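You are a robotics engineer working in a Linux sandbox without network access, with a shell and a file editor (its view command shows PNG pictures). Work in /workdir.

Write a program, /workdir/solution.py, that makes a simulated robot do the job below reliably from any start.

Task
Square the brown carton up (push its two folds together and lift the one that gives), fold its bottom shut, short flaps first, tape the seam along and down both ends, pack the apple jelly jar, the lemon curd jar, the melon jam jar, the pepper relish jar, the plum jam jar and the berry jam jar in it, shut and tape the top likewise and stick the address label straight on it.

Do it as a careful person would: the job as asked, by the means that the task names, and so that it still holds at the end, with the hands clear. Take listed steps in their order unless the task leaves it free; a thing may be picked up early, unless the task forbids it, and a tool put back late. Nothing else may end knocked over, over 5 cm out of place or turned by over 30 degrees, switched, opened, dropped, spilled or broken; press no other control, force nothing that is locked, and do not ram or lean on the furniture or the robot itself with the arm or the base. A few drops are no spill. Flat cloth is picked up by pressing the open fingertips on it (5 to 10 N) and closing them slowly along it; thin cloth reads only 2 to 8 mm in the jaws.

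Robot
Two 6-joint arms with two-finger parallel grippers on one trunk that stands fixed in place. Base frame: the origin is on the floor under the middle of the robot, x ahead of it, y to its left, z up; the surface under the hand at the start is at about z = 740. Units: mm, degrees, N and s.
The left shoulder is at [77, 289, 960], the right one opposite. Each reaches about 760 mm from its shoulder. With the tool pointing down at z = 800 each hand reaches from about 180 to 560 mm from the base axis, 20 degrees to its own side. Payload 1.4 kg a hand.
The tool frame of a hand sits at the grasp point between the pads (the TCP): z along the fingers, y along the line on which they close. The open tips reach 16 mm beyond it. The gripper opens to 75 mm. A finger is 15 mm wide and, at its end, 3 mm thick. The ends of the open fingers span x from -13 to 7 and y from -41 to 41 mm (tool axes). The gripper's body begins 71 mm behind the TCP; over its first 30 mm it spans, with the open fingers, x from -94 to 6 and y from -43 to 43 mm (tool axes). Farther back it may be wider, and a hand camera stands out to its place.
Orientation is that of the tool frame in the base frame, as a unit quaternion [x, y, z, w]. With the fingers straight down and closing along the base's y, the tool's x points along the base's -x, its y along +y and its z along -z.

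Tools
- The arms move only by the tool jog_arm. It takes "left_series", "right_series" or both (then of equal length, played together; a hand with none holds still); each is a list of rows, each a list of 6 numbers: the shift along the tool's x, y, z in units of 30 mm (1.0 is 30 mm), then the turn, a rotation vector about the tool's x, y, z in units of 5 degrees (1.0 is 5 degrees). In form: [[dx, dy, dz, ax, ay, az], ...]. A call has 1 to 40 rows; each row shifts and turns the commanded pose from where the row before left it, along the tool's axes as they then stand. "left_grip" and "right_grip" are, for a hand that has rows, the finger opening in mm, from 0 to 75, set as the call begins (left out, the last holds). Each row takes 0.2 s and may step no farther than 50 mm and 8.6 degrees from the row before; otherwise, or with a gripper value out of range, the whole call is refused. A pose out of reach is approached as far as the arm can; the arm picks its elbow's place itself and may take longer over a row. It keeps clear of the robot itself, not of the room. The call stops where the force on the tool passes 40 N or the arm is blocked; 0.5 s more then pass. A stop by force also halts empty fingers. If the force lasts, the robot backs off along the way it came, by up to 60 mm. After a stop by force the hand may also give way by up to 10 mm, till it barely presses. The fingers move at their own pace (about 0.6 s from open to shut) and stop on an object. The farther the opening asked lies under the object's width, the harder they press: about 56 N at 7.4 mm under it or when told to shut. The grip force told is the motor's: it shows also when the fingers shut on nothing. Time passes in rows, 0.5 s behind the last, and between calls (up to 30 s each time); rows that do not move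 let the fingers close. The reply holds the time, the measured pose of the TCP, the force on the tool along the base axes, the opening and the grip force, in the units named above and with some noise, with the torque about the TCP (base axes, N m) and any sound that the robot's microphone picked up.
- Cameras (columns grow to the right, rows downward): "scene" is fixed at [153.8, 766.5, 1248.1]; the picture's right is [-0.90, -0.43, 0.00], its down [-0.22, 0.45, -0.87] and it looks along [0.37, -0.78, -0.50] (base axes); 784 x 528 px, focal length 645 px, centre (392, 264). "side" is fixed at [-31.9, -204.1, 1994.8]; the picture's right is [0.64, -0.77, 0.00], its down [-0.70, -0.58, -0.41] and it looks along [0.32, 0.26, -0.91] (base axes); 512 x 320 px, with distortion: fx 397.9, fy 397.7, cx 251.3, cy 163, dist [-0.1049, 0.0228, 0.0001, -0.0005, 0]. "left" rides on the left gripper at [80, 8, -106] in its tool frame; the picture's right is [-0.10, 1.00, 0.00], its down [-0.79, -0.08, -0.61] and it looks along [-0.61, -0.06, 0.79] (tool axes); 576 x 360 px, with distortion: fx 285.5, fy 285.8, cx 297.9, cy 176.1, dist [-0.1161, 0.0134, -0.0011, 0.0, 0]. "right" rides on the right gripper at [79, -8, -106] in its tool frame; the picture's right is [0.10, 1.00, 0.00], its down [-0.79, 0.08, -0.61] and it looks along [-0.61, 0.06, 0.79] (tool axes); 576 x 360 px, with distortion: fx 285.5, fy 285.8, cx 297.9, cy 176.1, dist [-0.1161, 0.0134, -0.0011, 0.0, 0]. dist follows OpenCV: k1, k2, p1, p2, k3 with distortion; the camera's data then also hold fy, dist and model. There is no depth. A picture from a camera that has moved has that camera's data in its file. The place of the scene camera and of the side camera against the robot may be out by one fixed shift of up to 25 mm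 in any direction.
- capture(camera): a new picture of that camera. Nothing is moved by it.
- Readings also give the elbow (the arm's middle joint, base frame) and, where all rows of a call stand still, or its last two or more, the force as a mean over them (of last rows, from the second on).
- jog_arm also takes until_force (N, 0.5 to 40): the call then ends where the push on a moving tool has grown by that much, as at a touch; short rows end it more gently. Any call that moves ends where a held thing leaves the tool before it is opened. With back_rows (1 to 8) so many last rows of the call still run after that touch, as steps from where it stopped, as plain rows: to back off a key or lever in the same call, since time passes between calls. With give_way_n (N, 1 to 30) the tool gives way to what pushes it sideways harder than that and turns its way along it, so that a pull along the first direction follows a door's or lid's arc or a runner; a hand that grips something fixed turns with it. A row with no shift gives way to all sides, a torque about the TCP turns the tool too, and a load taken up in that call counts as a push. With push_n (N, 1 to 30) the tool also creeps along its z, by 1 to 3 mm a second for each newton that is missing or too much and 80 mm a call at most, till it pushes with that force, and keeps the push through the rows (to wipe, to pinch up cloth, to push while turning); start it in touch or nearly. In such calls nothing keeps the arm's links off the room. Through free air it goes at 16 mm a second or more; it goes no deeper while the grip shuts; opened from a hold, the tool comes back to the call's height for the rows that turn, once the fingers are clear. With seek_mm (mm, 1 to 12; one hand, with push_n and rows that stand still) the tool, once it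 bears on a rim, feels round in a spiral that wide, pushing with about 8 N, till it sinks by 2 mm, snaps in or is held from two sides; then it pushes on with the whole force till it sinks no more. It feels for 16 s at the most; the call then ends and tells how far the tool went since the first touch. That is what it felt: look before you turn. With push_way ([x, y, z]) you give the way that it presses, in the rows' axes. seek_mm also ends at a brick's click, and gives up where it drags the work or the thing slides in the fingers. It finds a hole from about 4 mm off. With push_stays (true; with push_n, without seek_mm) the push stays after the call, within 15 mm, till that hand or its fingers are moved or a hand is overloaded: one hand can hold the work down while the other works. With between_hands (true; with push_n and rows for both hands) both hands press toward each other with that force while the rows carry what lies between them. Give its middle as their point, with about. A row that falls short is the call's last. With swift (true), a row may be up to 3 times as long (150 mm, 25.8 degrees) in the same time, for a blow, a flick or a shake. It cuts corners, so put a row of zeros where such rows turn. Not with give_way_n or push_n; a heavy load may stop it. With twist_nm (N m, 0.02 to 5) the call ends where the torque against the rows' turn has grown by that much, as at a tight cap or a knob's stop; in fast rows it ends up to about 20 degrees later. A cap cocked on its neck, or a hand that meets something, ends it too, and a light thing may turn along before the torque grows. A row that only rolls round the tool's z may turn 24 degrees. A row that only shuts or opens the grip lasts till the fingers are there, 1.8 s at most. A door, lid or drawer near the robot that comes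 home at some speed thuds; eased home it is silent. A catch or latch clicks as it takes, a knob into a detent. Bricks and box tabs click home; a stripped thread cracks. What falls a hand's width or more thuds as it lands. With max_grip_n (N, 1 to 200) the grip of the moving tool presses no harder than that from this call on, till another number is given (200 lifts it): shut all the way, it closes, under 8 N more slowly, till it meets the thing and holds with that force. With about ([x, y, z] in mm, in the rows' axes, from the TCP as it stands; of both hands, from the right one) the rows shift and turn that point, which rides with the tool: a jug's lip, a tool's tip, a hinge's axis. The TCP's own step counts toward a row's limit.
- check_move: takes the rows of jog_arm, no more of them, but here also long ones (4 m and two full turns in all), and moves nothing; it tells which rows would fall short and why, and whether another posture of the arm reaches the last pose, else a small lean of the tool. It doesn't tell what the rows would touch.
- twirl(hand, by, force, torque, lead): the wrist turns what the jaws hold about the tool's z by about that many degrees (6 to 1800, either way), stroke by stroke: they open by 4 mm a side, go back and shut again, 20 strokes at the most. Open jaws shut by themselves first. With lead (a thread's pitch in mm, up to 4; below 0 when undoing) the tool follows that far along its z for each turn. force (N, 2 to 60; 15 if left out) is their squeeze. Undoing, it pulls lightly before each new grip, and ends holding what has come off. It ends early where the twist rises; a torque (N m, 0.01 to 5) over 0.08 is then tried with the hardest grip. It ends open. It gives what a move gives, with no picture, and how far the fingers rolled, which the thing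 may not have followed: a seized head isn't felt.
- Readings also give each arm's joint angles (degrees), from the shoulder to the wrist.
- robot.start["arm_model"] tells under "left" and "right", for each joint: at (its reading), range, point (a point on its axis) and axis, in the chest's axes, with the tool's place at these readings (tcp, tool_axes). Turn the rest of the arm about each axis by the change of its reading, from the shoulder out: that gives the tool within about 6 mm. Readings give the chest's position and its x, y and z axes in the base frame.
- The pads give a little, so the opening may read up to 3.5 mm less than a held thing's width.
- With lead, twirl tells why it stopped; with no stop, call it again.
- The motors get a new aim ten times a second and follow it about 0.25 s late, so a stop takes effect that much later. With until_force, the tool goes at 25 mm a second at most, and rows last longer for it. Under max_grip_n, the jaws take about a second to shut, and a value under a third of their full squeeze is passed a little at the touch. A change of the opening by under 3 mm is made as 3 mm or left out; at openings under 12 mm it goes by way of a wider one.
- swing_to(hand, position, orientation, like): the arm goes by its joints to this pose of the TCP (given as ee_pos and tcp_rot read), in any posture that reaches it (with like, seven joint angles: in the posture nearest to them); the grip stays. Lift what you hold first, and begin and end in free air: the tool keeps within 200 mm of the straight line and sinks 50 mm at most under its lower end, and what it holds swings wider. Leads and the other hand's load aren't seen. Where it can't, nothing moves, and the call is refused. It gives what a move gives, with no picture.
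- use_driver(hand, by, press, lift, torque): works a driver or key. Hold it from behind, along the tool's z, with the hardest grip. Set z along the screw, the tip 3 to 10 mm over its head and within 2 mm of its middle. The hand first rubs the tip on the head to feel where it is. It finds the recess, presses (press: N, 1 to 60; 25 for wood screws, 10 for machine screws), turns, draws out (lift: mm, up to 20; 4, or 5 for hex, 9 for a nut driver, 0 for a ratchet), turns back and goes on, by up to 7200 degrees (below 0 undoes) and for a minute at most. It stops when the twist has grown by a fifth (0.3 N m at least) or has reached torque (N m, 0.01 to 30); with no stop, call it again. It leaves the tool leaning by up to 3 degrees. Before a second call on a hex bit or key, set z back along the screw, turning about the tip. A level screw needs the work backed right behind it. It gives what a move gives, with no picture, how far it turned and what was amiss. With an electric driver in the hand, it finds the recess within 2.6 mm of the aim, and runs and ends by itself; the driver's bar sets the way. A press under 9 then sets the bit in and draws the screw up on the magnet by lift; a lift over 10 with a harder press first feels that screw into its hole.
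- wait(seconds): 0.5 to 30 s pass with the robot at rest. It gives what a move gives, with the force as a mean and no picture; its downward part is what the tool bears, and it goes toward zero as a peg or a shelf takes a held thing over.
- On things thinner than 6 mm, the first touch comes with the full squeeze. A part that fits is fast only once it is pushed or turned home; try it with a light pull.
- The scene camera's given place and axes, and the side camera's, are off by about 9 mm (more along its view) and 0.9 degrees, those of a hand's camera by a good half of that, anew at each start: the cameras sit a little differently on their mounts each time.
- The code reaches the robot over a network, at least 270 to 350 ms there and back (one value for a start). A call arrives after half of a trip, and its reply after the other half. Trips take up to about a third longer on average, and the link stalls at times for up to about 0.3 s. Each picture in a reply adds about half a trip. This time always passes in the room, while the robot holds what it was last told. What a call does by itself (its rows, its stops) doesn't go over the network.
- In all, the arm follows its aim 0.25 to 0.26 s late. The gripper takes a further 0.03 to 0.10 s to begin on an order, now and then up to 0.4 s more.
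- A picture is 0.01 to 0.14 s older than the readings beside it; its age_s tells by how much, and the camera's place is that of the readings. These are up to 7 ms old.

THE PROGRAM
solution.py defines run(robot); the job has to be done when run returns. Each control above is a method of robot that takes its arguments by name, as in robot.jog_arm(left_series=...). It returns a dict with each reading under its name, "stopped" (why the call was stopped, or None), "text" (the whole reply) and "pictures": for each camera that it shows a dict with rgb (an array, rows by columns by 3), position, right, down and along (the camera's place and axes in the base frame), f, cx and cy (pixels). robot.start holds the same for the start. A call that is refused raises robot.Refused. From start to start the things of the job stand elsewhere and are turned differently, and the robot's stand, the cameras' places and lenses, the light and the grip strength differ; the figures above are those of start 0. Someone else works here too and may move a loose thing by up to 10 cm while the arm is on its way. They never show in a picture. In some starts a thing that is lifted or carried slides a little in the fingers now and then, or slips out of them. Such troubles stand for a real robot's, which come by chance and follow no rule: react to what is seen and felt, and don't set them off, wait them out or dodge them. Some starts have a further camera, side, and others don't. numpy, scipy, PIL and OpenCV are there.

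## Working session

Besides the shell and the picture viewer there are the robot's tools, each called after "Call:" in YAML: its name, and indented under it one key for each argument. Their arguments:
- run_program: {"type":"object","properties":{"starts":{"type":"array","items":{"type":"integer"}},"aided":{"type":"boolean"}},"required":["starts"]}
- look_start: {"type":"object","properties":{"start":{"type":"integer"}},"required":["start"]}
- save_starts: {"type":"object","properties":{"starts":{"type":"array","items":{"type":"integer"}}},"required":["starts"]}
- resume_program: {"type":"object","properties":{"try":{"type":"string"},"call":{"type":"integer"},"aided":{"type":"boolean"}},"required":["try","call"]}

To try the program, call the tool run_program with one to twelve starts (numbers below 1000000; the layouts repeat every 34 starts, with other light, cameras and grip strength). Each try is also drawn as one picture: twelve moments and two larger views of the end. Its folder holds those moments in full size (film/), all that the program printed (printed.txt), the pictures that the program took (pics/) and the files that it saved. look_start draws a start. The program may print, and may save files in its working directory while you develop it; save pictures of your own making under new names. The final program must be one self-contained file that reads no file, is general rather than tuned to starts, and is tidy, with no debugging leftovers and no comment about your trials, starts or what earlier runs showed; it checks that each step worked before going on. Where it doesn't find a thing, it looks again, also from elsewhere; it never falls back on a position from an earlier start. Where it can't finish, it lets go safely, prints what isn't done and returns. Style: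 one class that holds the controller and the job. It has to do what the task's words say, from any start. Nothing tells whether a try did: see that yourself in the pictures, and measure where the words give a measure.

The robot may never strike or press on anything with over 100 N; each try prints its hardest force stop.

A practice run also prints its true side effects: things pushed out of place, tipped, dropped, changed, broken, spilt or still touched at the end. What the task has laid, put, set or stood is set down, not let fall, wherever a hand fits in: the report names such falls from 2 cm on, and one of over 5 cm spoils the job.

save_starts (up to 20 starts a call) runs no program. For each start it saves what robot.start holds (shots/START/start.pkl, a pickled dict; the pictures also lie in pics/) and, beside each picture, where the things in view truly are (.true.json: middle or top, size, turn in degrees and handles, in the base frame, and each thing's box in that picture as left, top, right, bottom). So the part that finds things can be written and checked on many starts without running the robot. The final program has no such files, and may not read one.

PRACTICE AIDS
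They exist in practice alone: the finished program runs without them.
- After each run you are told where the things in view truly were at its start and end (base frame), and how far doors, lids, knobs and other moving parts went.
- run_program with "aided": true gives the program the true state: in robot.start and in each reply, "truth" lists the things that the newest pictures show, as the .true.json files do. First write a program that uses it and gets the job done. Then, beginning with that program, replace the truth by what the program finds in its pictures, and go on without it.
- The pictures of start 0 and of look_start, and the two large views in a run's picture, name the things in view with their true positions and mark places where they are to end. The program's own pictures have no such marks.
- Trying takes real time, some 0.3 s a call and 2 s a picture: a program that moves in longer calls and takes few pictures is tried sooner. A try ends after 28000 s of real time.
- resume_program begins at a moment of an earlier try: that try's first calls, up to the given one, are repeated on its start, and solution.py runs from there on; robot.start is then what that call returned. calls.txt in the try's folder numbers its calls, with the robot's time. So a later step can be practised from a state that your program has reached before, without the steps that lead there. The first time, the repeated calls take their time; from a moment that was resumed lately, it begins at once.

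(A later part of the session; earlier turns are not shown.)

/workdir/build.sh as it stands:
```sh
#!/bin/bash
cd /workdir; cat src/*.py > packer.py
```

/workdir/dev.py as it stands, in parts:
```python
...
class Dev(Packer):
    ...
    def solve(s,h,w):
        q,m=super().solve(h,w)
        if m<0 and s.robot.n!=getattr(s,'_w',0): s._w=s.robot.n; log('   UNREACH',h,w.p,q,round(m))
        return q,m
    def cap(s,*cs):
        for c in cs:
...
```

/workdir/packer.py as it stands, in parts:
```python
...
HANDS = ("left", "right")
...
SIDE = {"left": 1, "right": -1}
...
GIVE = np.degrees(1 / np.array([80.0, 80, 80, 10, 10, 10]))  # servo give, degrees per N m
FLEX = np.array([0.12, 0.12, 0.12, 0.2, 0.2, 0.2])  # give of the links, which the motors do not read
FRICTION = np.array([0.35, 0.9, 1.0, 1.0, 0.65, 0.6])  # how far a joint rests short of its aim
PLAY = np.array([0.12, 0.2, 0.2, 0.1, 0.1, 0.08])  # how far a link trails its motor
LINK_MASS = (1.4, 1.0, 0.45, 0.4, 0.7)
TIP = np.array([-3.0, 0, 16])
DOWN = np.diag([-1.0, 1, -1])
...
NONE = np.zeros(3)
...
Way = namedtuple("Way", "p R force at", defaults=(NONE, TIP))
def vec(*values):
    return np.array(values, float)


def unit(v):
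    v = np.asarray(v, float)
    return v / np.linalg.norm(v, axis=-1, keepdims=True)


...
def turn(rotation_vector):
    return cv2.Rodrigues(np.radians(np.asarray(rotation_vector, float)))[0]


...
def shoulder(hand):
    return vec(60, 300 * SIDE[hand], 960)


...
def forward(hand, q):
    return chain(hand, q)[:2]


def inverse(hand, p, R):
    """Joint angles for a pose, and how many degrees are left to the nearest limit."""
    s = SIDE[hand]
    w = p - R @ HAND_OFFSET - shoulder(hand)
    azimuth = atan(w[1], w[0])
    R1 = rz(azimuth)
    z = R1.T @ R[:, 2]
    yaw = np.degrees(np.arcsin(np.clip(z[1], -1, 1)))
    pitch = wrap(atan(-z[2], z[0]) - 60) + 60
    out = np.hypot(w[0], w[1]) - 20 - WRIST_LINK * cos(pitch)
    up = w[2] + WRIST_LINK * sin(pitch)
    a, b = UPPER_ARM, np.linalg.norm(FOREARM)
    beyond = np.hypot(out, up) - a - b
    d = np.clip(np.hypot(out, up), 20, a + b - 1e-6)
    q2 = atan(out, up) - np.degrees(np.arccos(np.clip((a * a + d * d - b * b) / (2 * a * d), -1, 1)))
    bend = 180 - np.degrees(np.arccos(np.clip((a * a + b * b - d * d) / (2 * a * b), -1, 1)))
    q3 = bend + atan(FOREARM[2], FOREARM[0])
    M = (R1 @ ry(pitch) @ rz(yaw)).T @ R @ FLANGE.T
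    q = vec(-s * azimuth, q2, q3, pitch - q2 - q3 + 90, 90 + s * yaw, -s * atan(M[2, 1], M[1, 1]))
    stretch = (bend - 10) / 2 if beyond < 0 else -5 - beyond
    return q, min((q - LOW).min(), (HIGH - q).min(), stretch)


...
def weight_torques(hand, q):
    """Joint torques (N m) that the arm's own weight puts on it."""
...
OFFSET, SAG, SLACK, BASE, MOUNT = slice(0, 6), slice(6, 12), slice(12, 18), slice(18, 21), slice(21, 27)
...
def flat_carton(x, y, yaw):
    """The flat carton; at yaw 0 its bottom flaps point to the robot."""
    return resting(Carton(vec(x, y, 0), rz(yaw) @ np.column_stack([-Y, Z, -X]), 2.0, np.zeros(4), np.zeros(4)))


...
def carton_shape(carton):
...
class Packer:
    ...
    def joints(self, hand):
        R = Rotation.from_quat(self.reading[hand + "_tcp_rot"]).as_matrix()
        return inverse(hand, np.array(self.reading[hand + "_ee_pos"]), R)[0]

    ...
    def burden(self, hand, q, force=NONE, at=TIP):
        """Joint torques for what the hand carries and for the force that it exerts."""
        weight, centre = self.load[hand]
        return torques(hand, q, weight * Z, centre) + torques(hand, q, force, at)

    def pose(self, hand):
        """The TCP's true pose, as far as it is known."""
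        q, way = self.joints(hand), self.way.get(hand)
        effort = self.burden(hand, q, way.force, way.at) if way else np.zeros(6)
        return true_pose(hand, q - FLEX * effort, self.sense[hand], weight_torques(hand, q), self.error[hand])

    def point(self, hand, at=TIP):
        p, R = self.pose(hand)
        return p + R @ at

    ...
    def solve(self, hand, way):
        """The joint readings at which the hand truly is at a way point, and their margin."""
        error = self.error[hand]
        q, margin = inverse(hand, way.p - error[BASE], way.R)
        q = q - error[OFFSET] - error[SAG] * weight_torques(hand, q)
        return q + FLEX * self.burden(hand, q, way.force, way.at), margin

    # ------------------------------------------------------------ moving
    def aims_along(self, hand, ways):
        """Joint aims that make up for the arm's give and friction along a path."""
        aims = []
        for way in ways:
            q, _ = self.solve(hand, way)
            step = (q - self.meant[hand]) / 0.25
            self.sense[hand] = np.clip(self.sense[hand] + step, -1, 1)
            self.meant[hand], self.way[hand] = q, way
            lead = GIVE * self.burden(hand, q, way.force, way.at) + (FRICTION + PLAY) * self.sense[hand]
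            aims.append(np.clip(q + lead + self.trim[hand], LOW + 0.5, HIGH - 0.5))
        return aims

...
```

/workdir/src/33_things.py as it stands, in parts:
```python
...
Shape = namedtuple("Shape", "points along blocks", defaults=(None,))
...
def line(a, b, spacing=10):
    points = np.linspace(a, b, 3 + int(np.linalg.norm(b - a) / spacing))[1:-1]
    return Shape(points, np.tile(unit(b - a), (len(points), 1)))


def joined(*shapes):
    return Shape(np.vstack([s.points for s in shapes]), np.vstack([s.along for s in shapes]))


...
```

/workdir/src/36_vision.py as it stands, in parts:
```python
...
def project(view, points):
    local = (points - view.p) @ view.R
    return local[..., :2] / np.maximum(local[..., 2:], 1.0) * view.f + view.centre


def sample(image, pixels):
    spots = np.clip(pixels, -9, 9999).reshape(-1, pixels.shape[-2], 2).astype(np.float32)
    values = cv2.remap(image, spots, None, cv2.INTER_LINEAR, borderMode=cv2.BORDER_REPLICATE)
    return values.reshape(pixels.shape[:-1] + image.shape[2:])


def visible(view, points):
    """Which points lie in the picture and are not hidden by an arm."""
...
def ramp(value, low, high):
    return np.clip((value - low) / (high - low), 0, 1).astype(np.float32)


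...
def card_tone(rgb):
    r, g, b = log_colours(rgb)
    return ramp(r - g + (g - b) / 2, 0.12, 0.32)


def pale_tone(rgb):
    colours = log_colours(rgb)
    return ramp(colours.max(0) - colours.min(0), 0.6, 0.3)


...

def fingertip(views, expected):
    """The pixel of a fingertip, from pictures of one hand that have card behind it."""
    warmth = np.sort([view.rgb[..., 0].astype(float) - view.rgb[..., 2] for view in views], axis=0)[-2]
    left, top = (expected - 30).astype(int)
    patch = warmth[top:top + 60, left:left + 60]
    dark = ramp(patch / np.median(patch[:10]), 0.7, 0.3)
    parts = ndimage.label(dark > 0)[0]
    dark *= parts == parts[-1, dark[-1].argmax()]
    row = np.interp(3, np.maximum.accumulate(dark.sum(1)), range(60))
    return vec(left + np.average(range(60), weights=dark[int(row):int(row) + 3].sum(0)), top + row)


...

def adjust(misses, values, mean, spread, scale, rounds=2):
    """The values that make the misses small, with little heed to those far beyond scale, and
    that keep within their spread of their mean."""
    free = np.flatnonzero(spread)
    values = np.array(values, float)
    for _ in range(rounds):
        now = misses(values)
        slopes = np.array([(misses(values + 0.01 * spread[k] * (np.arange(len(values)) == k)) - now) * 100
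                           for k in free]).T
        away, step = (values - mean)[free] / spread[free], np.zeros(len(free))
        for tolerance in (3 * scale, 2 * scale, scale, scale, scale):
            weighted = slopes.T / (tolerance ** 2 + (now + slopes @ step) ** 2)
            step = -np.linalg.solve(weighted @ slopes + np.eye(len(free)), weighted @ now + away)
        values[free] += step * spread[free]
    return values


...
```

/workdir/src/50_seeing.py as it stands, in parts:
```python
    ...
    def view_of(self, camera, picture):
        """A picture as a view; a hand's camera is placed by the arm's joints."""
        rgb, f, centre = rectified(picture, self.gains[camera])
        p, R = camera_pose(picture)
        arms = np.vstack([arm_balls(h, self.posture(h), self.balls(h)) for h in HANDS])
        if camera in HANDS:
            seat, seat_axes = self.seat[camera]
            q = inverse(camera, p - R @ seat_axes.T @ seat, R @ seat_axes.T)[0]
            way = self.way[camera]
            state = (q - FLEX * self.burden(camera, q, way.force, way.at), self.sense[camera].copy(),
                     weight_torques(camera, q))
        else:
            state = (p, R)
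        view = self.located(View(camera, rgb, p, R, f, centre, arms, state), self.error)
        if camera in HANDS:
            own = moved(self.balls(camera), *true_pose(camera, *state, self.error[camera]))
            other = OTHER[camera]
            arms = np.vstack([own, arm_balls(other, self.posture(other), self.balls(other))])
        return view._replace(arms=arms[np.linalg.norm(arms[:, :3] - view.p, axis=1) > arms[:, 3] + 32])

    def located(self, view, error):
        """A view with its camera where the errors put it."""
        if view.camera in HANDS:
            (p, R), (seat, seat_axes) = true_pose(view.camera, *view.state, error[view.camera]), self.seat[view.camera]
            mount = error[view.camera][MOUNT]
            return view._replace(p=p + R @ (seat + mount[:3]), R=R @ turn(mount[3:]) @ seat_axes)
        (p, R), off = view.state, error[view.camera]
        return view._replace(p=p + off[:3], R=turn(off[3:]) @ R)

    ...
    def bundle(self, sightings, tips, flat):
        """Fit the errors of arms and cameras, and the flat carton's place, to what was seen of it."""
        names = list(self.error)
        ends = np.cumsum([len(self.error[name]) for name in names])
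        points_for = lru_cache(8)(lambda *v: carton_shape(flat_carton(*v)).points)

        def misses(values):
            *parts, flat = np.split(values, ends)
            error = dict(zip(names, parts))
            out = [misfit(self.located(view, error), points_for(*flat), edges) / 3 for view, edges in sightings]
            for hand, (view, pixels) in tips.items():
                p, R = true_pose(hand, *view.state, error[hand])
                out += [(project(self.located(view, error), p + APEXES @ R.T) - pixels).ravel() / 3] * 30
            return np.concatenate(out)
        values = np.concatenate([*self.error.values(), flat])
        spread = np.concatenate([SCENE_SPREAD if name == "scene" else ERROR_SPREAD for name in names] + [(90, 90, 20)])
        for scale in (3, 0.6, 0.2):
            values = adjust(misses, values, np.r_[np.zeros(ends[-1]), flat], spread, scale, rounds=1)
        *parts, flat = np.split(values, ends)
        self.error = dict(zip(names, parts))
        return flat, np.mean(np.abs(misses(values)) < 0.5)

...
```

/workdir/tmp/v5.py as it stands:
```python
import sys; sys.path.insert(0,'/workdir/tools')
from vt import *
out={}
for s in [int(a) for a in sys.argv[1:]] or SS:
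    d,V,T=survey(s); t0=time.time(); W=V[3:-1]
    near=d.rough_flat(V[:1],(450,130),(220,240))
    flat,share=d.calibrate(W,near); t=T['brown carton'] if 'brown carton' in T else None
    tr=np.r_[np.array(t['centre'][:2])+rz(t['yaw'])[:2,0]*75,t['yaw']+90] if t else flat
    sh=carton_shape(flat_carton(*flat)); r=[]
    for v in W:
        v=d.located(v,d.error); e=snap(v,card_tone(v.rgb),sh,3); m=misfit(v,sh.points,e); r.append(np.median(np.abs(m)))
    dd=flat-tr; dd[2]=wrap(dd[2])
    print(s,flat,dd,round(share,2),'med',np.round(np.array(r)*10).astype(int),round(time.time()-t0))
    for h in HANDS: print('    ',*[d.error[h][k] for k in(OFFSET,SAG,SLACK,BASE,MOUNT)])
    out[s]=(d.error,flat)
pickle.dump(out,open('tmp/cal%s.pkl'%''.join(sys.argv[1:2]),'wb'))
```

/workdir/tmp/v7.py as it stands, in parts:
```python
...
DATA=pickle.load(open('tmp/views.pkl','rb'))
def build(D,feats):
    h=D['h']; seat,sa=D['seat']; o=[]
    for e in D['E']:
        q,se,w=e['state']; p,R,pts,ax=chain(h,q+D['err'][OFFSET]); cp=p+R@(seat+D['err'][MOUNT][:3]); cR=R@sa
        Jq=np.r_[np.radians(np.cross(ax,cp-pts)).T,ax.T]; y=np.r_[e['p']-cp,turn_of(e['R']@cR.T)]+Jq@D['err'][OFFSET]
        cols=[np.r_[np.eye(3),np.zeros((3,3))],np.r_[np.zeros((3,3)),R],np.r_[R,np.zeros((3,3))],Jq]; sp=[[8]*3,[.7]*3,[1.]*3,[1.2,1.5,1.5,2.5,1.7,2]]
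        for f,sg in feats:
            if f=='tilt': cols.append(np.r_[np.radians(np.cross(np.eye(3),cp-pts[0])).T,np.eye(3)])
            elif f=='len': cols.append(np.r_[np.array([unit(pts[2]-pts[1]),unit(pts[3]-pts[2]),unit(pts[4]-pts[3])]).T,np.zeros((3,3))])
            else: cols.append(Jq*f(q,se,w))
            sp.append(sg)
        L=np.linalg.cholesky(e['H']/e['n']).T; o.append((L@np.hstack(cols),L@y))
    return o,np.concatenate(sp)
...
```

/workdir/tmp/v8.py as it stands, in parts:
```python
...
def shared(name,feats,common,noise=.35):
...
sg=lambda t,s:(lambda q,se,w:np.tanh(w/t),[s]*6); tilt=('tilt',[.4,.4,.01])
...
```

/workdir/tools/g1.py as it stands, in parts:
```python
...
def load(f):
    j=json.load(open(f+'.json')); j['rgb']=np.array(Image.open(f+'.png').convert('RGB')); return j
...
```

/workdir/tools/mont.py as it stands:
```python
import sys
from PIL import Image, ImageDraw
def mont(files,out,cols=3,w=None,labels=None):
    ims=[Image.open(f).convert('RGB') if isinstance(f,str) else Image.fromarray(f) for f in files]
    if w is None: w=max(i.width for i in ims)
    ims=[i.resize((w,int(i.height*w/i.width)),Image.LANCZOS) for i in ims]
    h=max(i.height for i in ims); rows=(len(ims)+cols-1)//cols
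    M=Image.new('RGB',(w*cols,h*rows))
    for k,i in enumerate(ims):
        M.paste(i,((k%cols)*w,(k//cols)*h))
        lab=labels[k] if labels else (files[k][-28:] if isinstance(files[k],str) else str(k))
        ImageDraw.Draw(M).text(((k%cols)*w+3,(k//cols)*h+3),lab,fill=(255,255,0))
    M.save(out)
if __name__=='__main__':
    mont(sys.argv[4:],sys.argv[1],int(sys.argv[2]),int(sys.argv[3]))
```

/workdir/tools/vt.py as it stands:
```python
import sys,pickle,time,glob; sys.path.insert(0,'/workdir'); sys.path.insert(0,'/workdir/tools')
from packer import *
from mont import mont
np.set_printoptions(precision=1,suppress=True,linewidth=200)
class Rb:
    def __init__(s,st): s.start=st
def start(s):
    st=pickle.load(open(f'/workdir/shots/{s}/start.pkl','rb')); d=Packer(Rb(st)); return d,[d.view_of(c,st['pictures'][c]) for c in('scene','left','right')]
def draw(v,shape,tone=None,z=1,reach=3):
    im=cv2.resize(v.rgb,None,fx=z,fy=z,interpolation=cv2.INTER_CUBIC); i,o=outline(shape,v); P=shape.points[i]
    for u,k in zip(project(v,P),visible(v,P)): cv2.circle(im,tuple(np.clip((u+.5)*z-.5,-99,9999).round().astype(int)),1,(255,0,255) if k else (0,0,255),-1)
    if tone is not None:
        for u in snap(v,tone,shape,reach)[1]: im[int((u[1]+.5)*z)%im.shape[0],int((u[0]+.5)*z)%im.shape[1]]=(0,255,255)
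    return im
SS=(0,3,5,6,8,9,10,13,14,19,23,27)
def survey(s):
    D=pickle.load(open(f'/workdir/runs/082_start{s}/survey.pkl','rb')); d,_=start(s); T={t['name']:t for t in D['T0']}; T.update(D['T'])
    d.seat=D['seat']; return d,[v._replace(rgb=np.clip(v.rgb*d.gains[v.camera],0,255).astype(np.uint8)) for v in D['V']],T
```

```bash
cd /workdir; mkdir -p old; cp packer.py old/packer_v1.py; cp dev.py exp1.py old/; cat > src/20_model.py <<'E'


def droop(hand, q, effort):
    """How far the links stand from their motors under their weight and the torques that they exert."""
    weight = weight_torques(hand, q)
    return SAG * weight - FLEX * effort + LASH * np.tanh((weight - effort) / 0.05)


# What a start leaves unknown about an arm: its joints' zeros, the place and the tilt of its foot,
# and the place and the turn of its camera.
OFFSET, FOOT, TILT, MOUNT = slice(0, 6), slice(6, 9), slice(9, 12), slice(12, 18)
ARM_SPREAD = np.r_[1.2, 1.5, 1.5, 2.5, 1.7, 2.2, [6.0] * 3, 0.4, 0.4, 0, [5.0] * 3, [0.5] * 3]
SCENE_SPREAD = vec(15, 15, 15, 0.8, 0.8, 0.8)
APEXES = vec([6.2, -39, 16], [6.2, 39, 16])  # the open fingers' farthest corners in the hand's camera


def true_pose(hand, q, error):
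    (p, R), tilt = forward(hand, q + error[OFFSET]), turn(error[TILT])
    return shoulder(hand) + error[FOOT] + tilt @ (p - shoulder(hand)), tilt @ R


def true_inverse(hand, p, R, error):
    tilt = turn(error[TILT])
    q = inverse(hand, shoulder(hand) + tilt.T @ (p - shoulder(hand) - error[FOOT]), tilt.T @ R)[0]
    return q - error[OFFSET]
E
python - <<'E'
def sub(p,*pairs):
    s=open(p).read()
    for a,b in pairs:
        assert a in s,(p,a); s=s.replace(a,b)
    open(p,'w').write(s)
sub('src/10_geometry.py',
('''FLEX = np.array([0.12, 0.12, 0.12, 0.2, 0.2, 0.2])  # give of the links, which the motors do not read
''',''),
('''PLAY = np.array([0.12, 0.2, 0.2, 0.1, 0.1, 0.08])  # how far a link trails its motor
''','''# What the motors do not read: the links' give to a push and to their weight, in degrees per N m,
# and the gears' play, which goes with the load or else against the motion.
FLEX = np.array([0.09, 0.08, 0.08, 0.2, 0.2, 0.2])
SAG = np.array([0, 0.03, 0, 0.26, 0, 0])
LASH = np.array([0, 0.15, 0.15, 0.13, 0.14, 0.09])
PLAY = np.array([0.15, 0.06, 0.01, 0.01, 0.06, 0.07])
'''))
sub('src/40_motion.py',
("ERROR_SPREAD","ARM_SPREAD"),
('''    def pose(self, hand):
        """The TCP's true pose, as far as it is known."""
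        q, way = self.joints(hand), self.way.get(hand)
        effort = self.burden(hand, q, way.force, way.at) if way else np.zeros(6)
        return true_pose(hand, q - FLEX * effort, self.sense[hand], weight_torques(hand, q), self.error[hand])
''','''    def links(self, hand, q):
        """The angles of the links when the motors read q."""
        way = self.way.get(hand, Way(NONE, DOWN))
        return q + droop(hand, q, self.burden(hand, q, way.force, way.at)) - PLAY * self.sense[hand]

    def pose(self, hand):
        """The TCP's true pose, as far as it is known."""
        return true_pose(hand, self.links(hand, self.joints(hand)), self.error[hand])
'''),
('''        """The joint readings at which the hand truly is at a way point, and their margin."""
        error = self.error[hand]
        q, margin = inverse(hand, way.p - error[BASE], way.R)
        q = q - error[OFFSET] - error[SAG] * weight_torques(hand, q)
        return q + FLEX * self.burden(hand, q, way.force, way.at), margin
''','''        """The joint readings at which the hand truly is at a way point."""
        q = true_inverse(hand, way.p, way.R, self.error[hand])
        return q - droop(hand, q, self.burden(hand, q, way.force, way.at))
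'''),
("q, _ = self.solve(hand, way)","q = self.solve(hand, way)"))
sub('src/50_seeing.py',
('''            q = inverse(camera, p - R @ seat_axes.T @ seat, R @ seat_axes.T)[0]
            way = self.way[camera]
            state = (q - FLEX * self.burden(camera, q, way.force, way.at), self.sense[camera].copy(),
                     weight_torques(camera, q))
''','''            state = self.links(camera, inverse(camera, p - R @ seat_axes.T @ seat, R @ seat_axes.T)[0])
'''),
("*true_pose(camera, *state, self.error[camera])","*true_pose(camera, state, self.error[camera])"),
("true_pose(view.camera, *view.state,","true_pose(view.camera, view.state,"),
("true_pose(hand, *view.state,","true_pose(hand, view.state,"),("ERROR_SPREAD","ARM_SPREAD"))
sub('tools/vt.py',("d.seat=D['seat']; return","d.seat=D['seat']; D['V']=[v._replace(state=v.state[0]+droop(v.camera,v.state[0],np.zeros(6))-PLAY*v.state[1]) if v.camera in HANDS else v for v in D['V']]; return"))
sub('tmp/v5.py',("(OFFSET,SAG,SLACK,BASE,MOUNT)","(OFFSET,FOOT,TILT,MOUNT)"))
sub('dev.py',('''        q,m=super().solve(h,w)
''','''        q=super().solve(h,w); m=inverse(h,w.p,w.R)[1]
'''),("        return q,m\n","        return q\n"))
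E
./build.sh; python tmp/v5.py | cut -c1-150
```

```text
0 [376.5 155.2  -0.1] [-3.5  0.2 -0.1] 0.92 med [1 6 3 4 6 4 8 3 5 3 6 4 2 3 3 2 5 5 4] 12
     [ 0.  -0.1  0.3  1.6  0.2 -1.6] [ 3.9 -1.2 -1.1] [ 0.  -0.8  0. ] [ 2.   1.5 -2.2  0.1 -0.5 -0.4]
     [ 0.1 -1.1  0.3 -0.9  0.1 -1.7] [-5.2  0.7 -1. ] [-0.5 -0.3  0. ] [ 5.6 -2.6  2.8 -0.4  0.1 -0.6]
3 [508.5 223.3  83.1] [14.  -5.6  0.1] 0.93 med [2 3 2 2 4 4 3 2 4 5 4 3 3 2 4 5 2 4 4] 12
     [ 0.6  0.3 -0.5 -2.8 -0.3  0.9] [ 0.9 -0.5  3.1] [ 0.6 -0.7  0. ] [ 1.6 -0.8 -3.9  0.3 -0.2  0.4]
     [-0.5  0.5  0.3 -3.  -0.8 -3.8] [ 0.9 -5.4  2.4] [-0. -1.  0.] [-4.4  4.2  2.8  0.4 -0.   0. ]
5 [521.7 191.3  -9.8] [-0.6 -0.6 -0.8] 0.94 med [1 4 4 3 3 3 2 6 2 5 7 4 3 2 3 3 1 1 3] 12
     [-0.3 -0.3  0.  -0.7 -2.2 -1. ] [-3.   3.9 -0.5] [ 0.1 -0.6  0. ] [ 1.9  4.4 -6.3  0.2  0.2 -0.4]
     [-0.8 -0.2 -0.2  1.6 -2.3  4.9] [ 0.5 -4.7 -1.1] [-0.7 -0.4  0. ] [ 1.6  1.7  5.   0.1 -0.6  0.5]
6 [438.   89.8 -92.2] [-3.  -6.5 -1.2] 0.94 med [2 3 2 3 3 5 6 9 3 4 4 4 2 5 3 6 4 3 3] 12
     [ 1.1  0.1 -0.5 -0.7  1.6  1.8] [-6.4 -1.  -0. ] [-0.3 -0.5  0. ] [-0.7 -0.9  2.1  0.1 -0.  -0.4]
     [-1.5 -0.1  0.3  4.8  0.4  1.7] [ 8.4 -0.2 -2.4] [0.6 0.  0. ] [-3.4  3.   2.7  0.4 -0.1  0.2]
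8 [544.  204.3   9.3] [4.3 3.3 0.3] 0.9 med [ 1  5  3  2  4  4 10  3  5  5  4  4  3  5  2  8  5  9  7] 12
     [-0.1 -0.5  0.1 -1.4 -1.2  1.2] [-3.6  6.5 -4.3] [ 0.  -1.1  0. ] [-4.9  4.8 -5.5  0.3  0.6 -0.3]
     [ 1.2 -1.8  1.5 -1.9  0.9 -3.2] [ -1.1 -10.3  13.1] [-1.6 -0.5  0. ] [-8.3 -3.4 13.7 -1.9  0.8  0.3]
9 [488.1 203.    1.7] [11.5 -3.1 -0.3] 0.93 med [1 3 3 3 1 2 3 4 3 2 3 2 3 4 3 3 3 3 4] 12
     [ 0.1  0.3 -1.  -2.1  0.3  1.7] [-2.5 -0.4 -2.6] [ 0.1 -1.1  0. ] [  5.9   0.6 -10.3   0.1  -0.2   0.8]
     [-0.5  0.2 -0.6 -1.1  0.  -1.1] [ 0.8 -0.2 -5.2] [ 0.1 -1.   0. ] [ 2.7  1.8 -4.2  0.1 -0.8 -0.3]
10 [403.9 107.8 -30.6] [-6.6 -0.3 -0.6] 0.92 med [1 7 9 2 2 2 1 2 2 5 6 4 4 1 3 3 4 2 2] 12
     [0.8 0.6 0.1 0.3 0.7 2.2] [-3.5  2.9 -0.7] [ 0.  -1.5  0. ] [ 6.5 -3.4 -7.3 -0.5 -0.4 -0.2]
     [-0.7  0.3  0.6  1.8 -1.2 -1.6] [2.3 0.4 1.2] [-0.4 -0.8  0. ] [-0.9 -1.7 -3.1 -0.5  0.5  0.1]
13 [456.7 179.8 -35.7] [-4.2  1.4  0.3] 0.91 med [2 3 4 5 4 3 5 2 7 2 5 3 4 4 5 1 3 2 3] 12
     [-0.4 -0.3  0.6  2.5 -1.4  1.1] [ 7.7  2.  -2.8] [ 0.7 -1.1  0. ] [-2.7 -5.4  5.5 -0.   0.   0.1]
     [ 1.5  0.3  0.6 -3.   2.3  2.3] [-8.9 -4.3  2.5] [ 0.1 -1.2  0. ] [ 4.7 -0.9 -3.2  0.3 -0.1  0.1]
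14 [446.5 173.2  23.7] [0. 0. 0.] 0.93 med [1 3 3 4 4 2 6 3 3 7 6 5 3 2 4 2 3 4 2] 13
     [-0.3  0.1  0.  -2.  -1.2  1.5] [-0.6  1.8  1.3] [ 0.4 -0.7  0. ] [-5.1  3.8  7.5  0.1  0.3 -0. ]
     [ 0.2  0.  -0.1 -2.5  1.4  0. ] [-4.9  1.3  0.4] [-0.2 -0.7  0. ] [ 1.7  4.2  2.1  0.2 -0.4 -0.1]
19 [539.7 219.7 103.8] [-3.4  5.9  0.8] 0.93 med [3 2 3 3 3 3 2 3 3 4 6 6 3 4 5 2 2 3 3] 13
     [-0.3  0.5 -0.2  0.9  0.4 -2.6] [ 0.2 -0.1  2. ] [ 0.1 -0.7  0. ] [ 4.4  0.9 -4.7 -0.2  0.3  0.1]
     [ 0.6 -0.3 -0.7  0.1 -0.1  0.2] [-1.3 -1.1 -6.2] [-0.  -0.5  0. ] [ 6.8  2.3 -7.3 -0.  -0.1 -0.2]
23 [484.8 133.7   9.1] [3.1 0.7 0.1] 0.92 med [2 3 2 4 3 4 8 2 2 8 5 2 5 3 4 4 3 3 5] 12
     [ 0.2  0.  -0.7 -1.4 -0.7  3.1] [-6.8  5.1 -2.1] [ 0.4 -0.8  0. ] [-7.4  4.8  2.9 -0.1  0.6  0.3]
     [-0.6 -0.3  0.3 -0.5 -2.8  1.9] [ 1.7 -4.2 -1.7] [-0.5 -1.   0. ] [ 5.2  1.6 -1.6 -0.1 -0.5 -0.3]
27 [449.4 179.8 177.8] [-3.3  0.9 -0.2] 0.95 med [1 3 3 4 4 1 3 3 3 2 3 2 5 3 2 3 1 3 3] 12
     [ 1.  -0.4  0.1  3.3  2.3 -1.2] [ 8.7 -0.6 -5. ] [-0.1 -0.9  0. ] [ 3.5 -4.7  0.8 -0.3 -0.1 -0.3]
     [-0.1 -0.5  0.6 -0.9  0.6 -0.8] [-5.5  1.9  2. ] [-0.1 -0.1  0. ] [-5.1  1.   5.1 -0.1  0.3 -0.1]
```

```bash
cd /workdir; sed -i "s/q,se,w=e\['state'\]/q,se,w=e['state']/" tmp/v7.py; cat > tmp/v9.py <<'E'
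import sys; sys.path.insert(0,'/workdir/tmp')
src=open('tmp/v8.py').read().split("for nz in")[0]; exec(src)
v7.DATA[:]=[D for D in DATA if not(D['s']==8 and D['h']=='right')]
T3=('tilt',[2,2,.01]); cm=[sag,sl,sg(.05,.3)]
shared('per',[tilt],cm,.25); shared('shared',[],cm+[T3],.25); shared('both',[tilt],cm+[T3],.25)
shared('shared len',[],cm+[T3,('len',[3]*3)],.25); shared('shared off',[],cm+[T3,(lambda q,s,w:np.ones(6),[2]*6)],.25)
shared('gear',[],cm+[T3,(lambda q,s,w:(q-[30,20,90,50,90,0])/57,[.5]*6)],.25)
d,V,T=survey(8); h='right'; W=[v for v in V[4:] if v.camera==h]; cam=W[0]._replace(p=d.seat[h][0],R=d.seat[h][1]); print([(u,fingertip(W,u)) for u in project(cam,APEXES)])
mont([v.rgb for v in W],'tmp/m.png',5,400)
E
python tmp/v9.py
```

```text
per [0.83 1.09 1.44] [ 0.    0.03 -0.03  0.29 -0.11  0.   -0.15 -0.06 -0.02 -0.02 -0.06 -0.07  0.    0.12  0.17  0.14  0.15  0.05]
shared [0.83 1.07 1.39] [ 0.    0.03 -0.04  0.36  0.29  0.   -0.15 -0.06 -0.02 -0.02 -0.07 -0.06  0.    0.12  0.15  0.14  0.15  0.1   0.11 -0.95 -0.  ]
both [0.84 1.09 1.37] [ 0.    0.04 -0.03  0.38  0.42  0.   -0.15 -0.06 -0.02 -0.02 -0.06 -0.06  0.    0.13  0.13  0.14  0.15  0.08  0.18 -1.01 -0.  ]
shared len [0.82 1.09 1.34] [ 0.    0.03 -0.    0.11  0.24  0.   -0.15 -0.06 -0.02 -0.02 -0.07 -0.06  0.    0.12  0.06  0.12  0.15  0.12  0.11 -0.9  -0.    0.67  0.91 -2.15]
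shared off [0.83 1.08 1.39] [ 0.    0.03 -0.04  0.36  0.29  0.   -0.15 -0.06 -0.02 -0.02 -0.07 -0.06  0.    0.12  0.01  0.14  0.15  0.1   0.11 -0.95 -0.    0.01  0.09  0.31 -0.21 -0.16  0.49]
gear [0.83 1.08 1.37] [ 0.    0.05 -0.03  0.37 -0.08  0.   -0.15 -0.06 -0.02 -0.02 -0.07 -0.06  0.    0.13  0.1   0.13  0.14  0.09  0.11 -0.9  -0.    0.03  0.03  0.18  0.16 -0.13 -0.01]
[(array([218.11, 135.9 ]), array([209.31, 140.59])), (array([374.98, 149.2 ]), array([385.57, 136.47]))]
```

View /workdir/tmp/m.png

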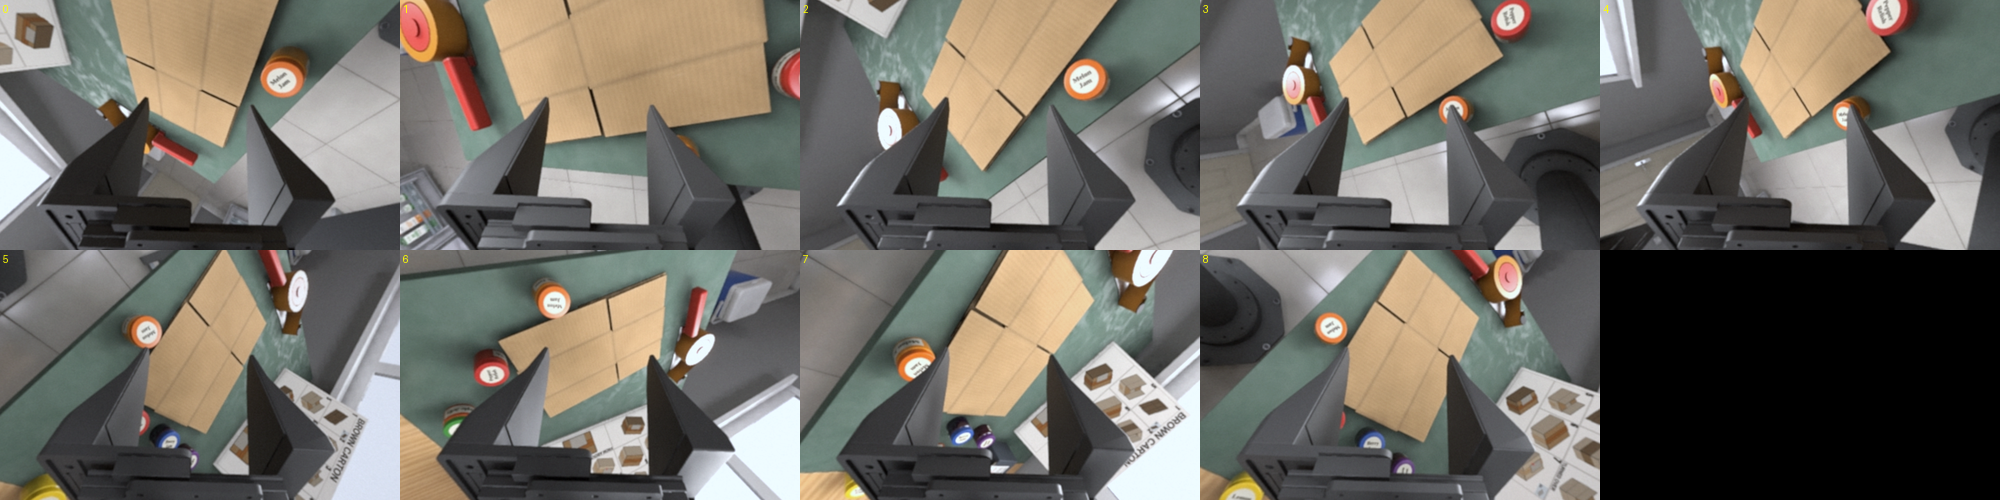

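```bash
cd /workdir; cat > tmp/v10.py <<'E'
import sys; sys.path.insert(0,'/workdir/tools')
from vt import *
C=pickle.load(open('tmp/cal.pkl','rb')); ims=[]
for s,k in ((9,5),(9,9),(23,15),(0,17)):
    d,V,T=survey(s); d.error,flat=C[s]; sh=carton_shape(flat_carton(*flat)); v=d.located(V[k],d.error)
    ims.append(draw(v,sh,card_tone(v.rgb),2)[:560,100:1060])
mont(ims,'tmp/m.png',2)
E
python tmp/v10.py
```

```text
(no output)
```

View /workdir/tmp/m.png

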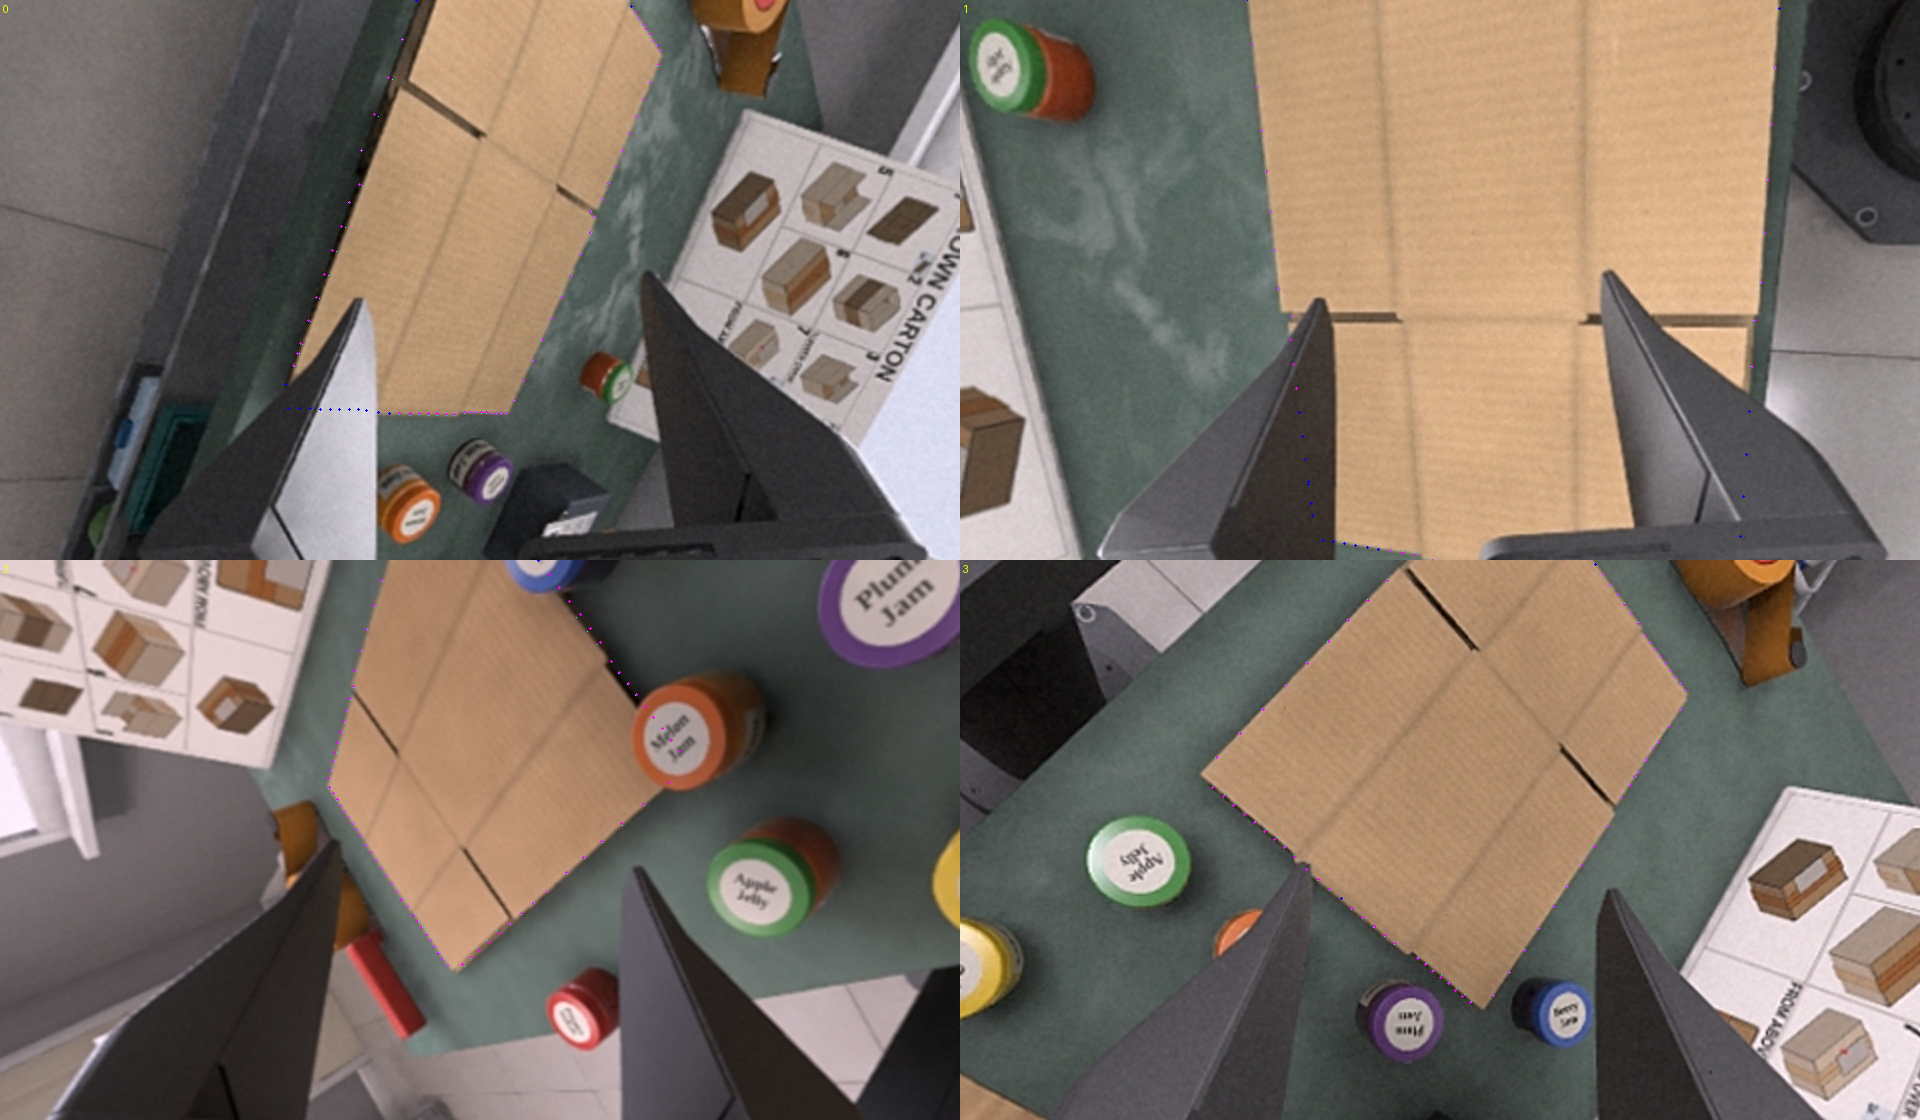

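```bash
cd /workdir; python - <<'E'
def sub(p,*pairs):
    s=open(p).read()
    for a,b in pairs:
        assert a in s,(p,a); s=s.replace(a,b)
    open(p,'w').write(s)
s=open('src/33_things.py').read()
s+='''

def mirrored(shape):
    """A level outline together with its mirror image in the plane x = 0."""
    return joined(shape, Shape(shape.points * (-1, 1, 1), shape.along * (1, -1, -1)))


# The lit upper face of the flat carton at yaw 0, and the slits between the flaps of its upper layer.
FLAT_OUTLINE = mirrored(joined(*(line(vec(*a), vec(*b), 8) for a, b in (
    ((0, -182, 752), (50, -182, 752)), ((56, -177, 753), (124, -177, 753)),
    ((126.5, -174, 753), (126.5, 24, 753)), ((126.5, 36, 744), (126.5, 174, 744)),
    ((120, 177, 748), (56, 177, 748)), ((50, 182, 747), (0, 182, 747))))))
FLAT_SLITS = mirrored(line(vec(58, 30, 752), vec(118, 30, 752), 5))
'''
open('src/33_things.py','w').write(s)
s=open('src/36_vision.py').read()
a=s.index('def fingertip(');b=s.index('def adjust(')
s=s[:a]+'''def fingertip(views, wedge):
    """The pixel of a fingertip, from the edges that all pictures of a hand share. `wedge` tells
    where its apex and a point on each of the two edges that meet there are expected."""
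    pictures = [cv2.GaussianBlur(np.sqrt(view.rgb.astype(np.float32)), (0, 0), 0.8) for view in views]
    slopes = np.array([np.gradient(picture, axis=(1, 0)) for picture in pictures])
    best = NONE[:2]
    strengths = [(np.linspace(wedge[0], end, 24)[4:], np.median(np.linalg.norm(
        np.tensordot(unit((end - wedge[0])[::-1] * (1, -1)), slopes, (0, 1)), axis=-1), axis=0).astype(np.float32))
        for end in wedge[1:]]
    for steps in (np.arange(-30, 30.1, 1), np.arange(-1.5, 1.6, 0.125)):
        shifts = best + vec(*product(steps, steps))
        best = shifts[np.prod([sample(image, spots + shifts[:, None]).mean(1) for spots, image in strengths], 0).argmax()]
    return wedge[0] + best


def brightness(views, points):
    return np.concatenate([sample(view.rgb[..., 0], project(view, points))[visible(view, points)] for view in views]).mean()


'''+s[b:]
s=s.replace('''def pale_tone''','''def lit_card_tone(rgb):
    return card_tone(rgb) * ramp(rgb[..., 0] - rgb[..., 2].astype(float), 20, 40)


def pale_tone''')
open('src/36_vision.py','w').write(s)
E
./build.sh; cat > tmp/v11.py <<'E'
import sys; sys.path.insert(0,'/workdir/tools')
from vt import *
C=pickle.load(open('tmp/cal.pkl','rb')); P=[]
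for s in SS:
    if s==8: continue
    d,V,T=survey(s); d.error,flat=C[s]
    for h in HANDS:
        W=[v for v in V[4:] if v.camera==h]; m=d.error[h][MOUNT]; cam=W[0]._replace(p=d.seat[h][0]+m[:3],R=turn(m[3:])@d.seat[h][1])
        w=np.sort([v.rgb[...,0].astype(float)-v.rgb[...,2] for v in W],0)[-2]
        for ap in APEXES:
            u=project(cam,ap).astype(int); pa=w[u[1]-15:u[1]+45,u[0]-50:u[0]+50]; dk=ramp(pa/np.median(pa[:10]),.7,.3)
            row=[]
            for r in range(17,56,4):
                i=np.flatnonzero(dk[r]>.5); k=np.argmin(np.abs(i-50)); 
                a=b=i[k]
                while a>0 and dk[r,a-1]>.5:a-=1
                while b<99 and dk[r,b+1]>.5:b+=1
                ed=np.array([[a+.5-dk[r,max(a-3,0):a+1].sum(),r],[b-.5+dk[r,b:b+4].sum(),r]])+u-(50,15)
                ry_=np.c_[(ed-cam.centre)/cam.f,[1,1]]@cam.R.T; Q=cam.p+ry_*((6.2-cam.p[0])/ry_[:,:1]); Q[:,1]=abs(Q[:,1]); Q=Q[np.argsort(Q[:,1])]
                row.append(Q[:,1:].ravel())
            P.append((SIDE[h]*np.sign(ap[1]),row))
for sg in(1,-1):
    A=np.array([r for k,r in P if k==sg]); print(np.c_[np.median(A,0),np.median(abs(A-np.median(A,0)),0)])
E
git stash -q 2>/dev/null; python tmp/v11.py
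```

```text
[[ 37.1  14.7  40.3  14.2   0.1   0.1   0.1   0.1]
 [ 36.2  11.1  41.   10.3   0.1   0.2   0.1   0.2]
 [ 35.4   7.7  41.7   6.7   0.2   0.3   0.1   0.3]
 [ 34.5   4.5  42.3   3.1   0.2   0.5   0.1   0.5]
 [ 33.7   1.3  43.1  -0.4   0.4   0.6   0.2   0.5]
 [ 33.2  -1.9  43.6  -3.7   0.4   0.7   0.2   0.6]
 [ 32.8  -4.9  44.3  -6.9   0.3   0.7   0.3   0.6]
 [ 32.4  -7.8  44.8  -9.9   0.5   0.8   0.3   0.7]
 [ 32.  -10.6  46.  -12.7   0.4   0.9   0.6   0.9]
 [ 31.6 -13.3  47.2 -15.4   0.5   0.9   0.7   1. ]]
[[ 37.   14.3  40.5  14.9   0.1   0.2   0.1   0.2]
 [ 35.5  10.4  41.2  11.3   0.1   0.1   0.1   0.2]
 [ 34.2   6.7  41.8   7.9   0.2   0.2   0.1   0.3]
 [ 32.9   3.2  42.4   4.6   0.3   0.3   0.1   0.4]
 [ 32.   -0.1  43.    1.4   0.3   0.4   0.1   0.4]
 [ 31.4  -3.3  43.6  -1.6   0.3   0.5   0.1   0.5]
 [ 30.8  -6.3  44.2  -4.6   0.4   0.6   0.1   0.6]
 [ 30.1  -9.2  44.7  -7.    0.3   0.7   0.2   0.8]
 [ 29.5 -12.   45.5  -9.7   0.4   0.8   0.4   0.9]
 [ 28.9 -14.7  46.6 -12.2   0.4   0.8   0.6   0.9]]
```

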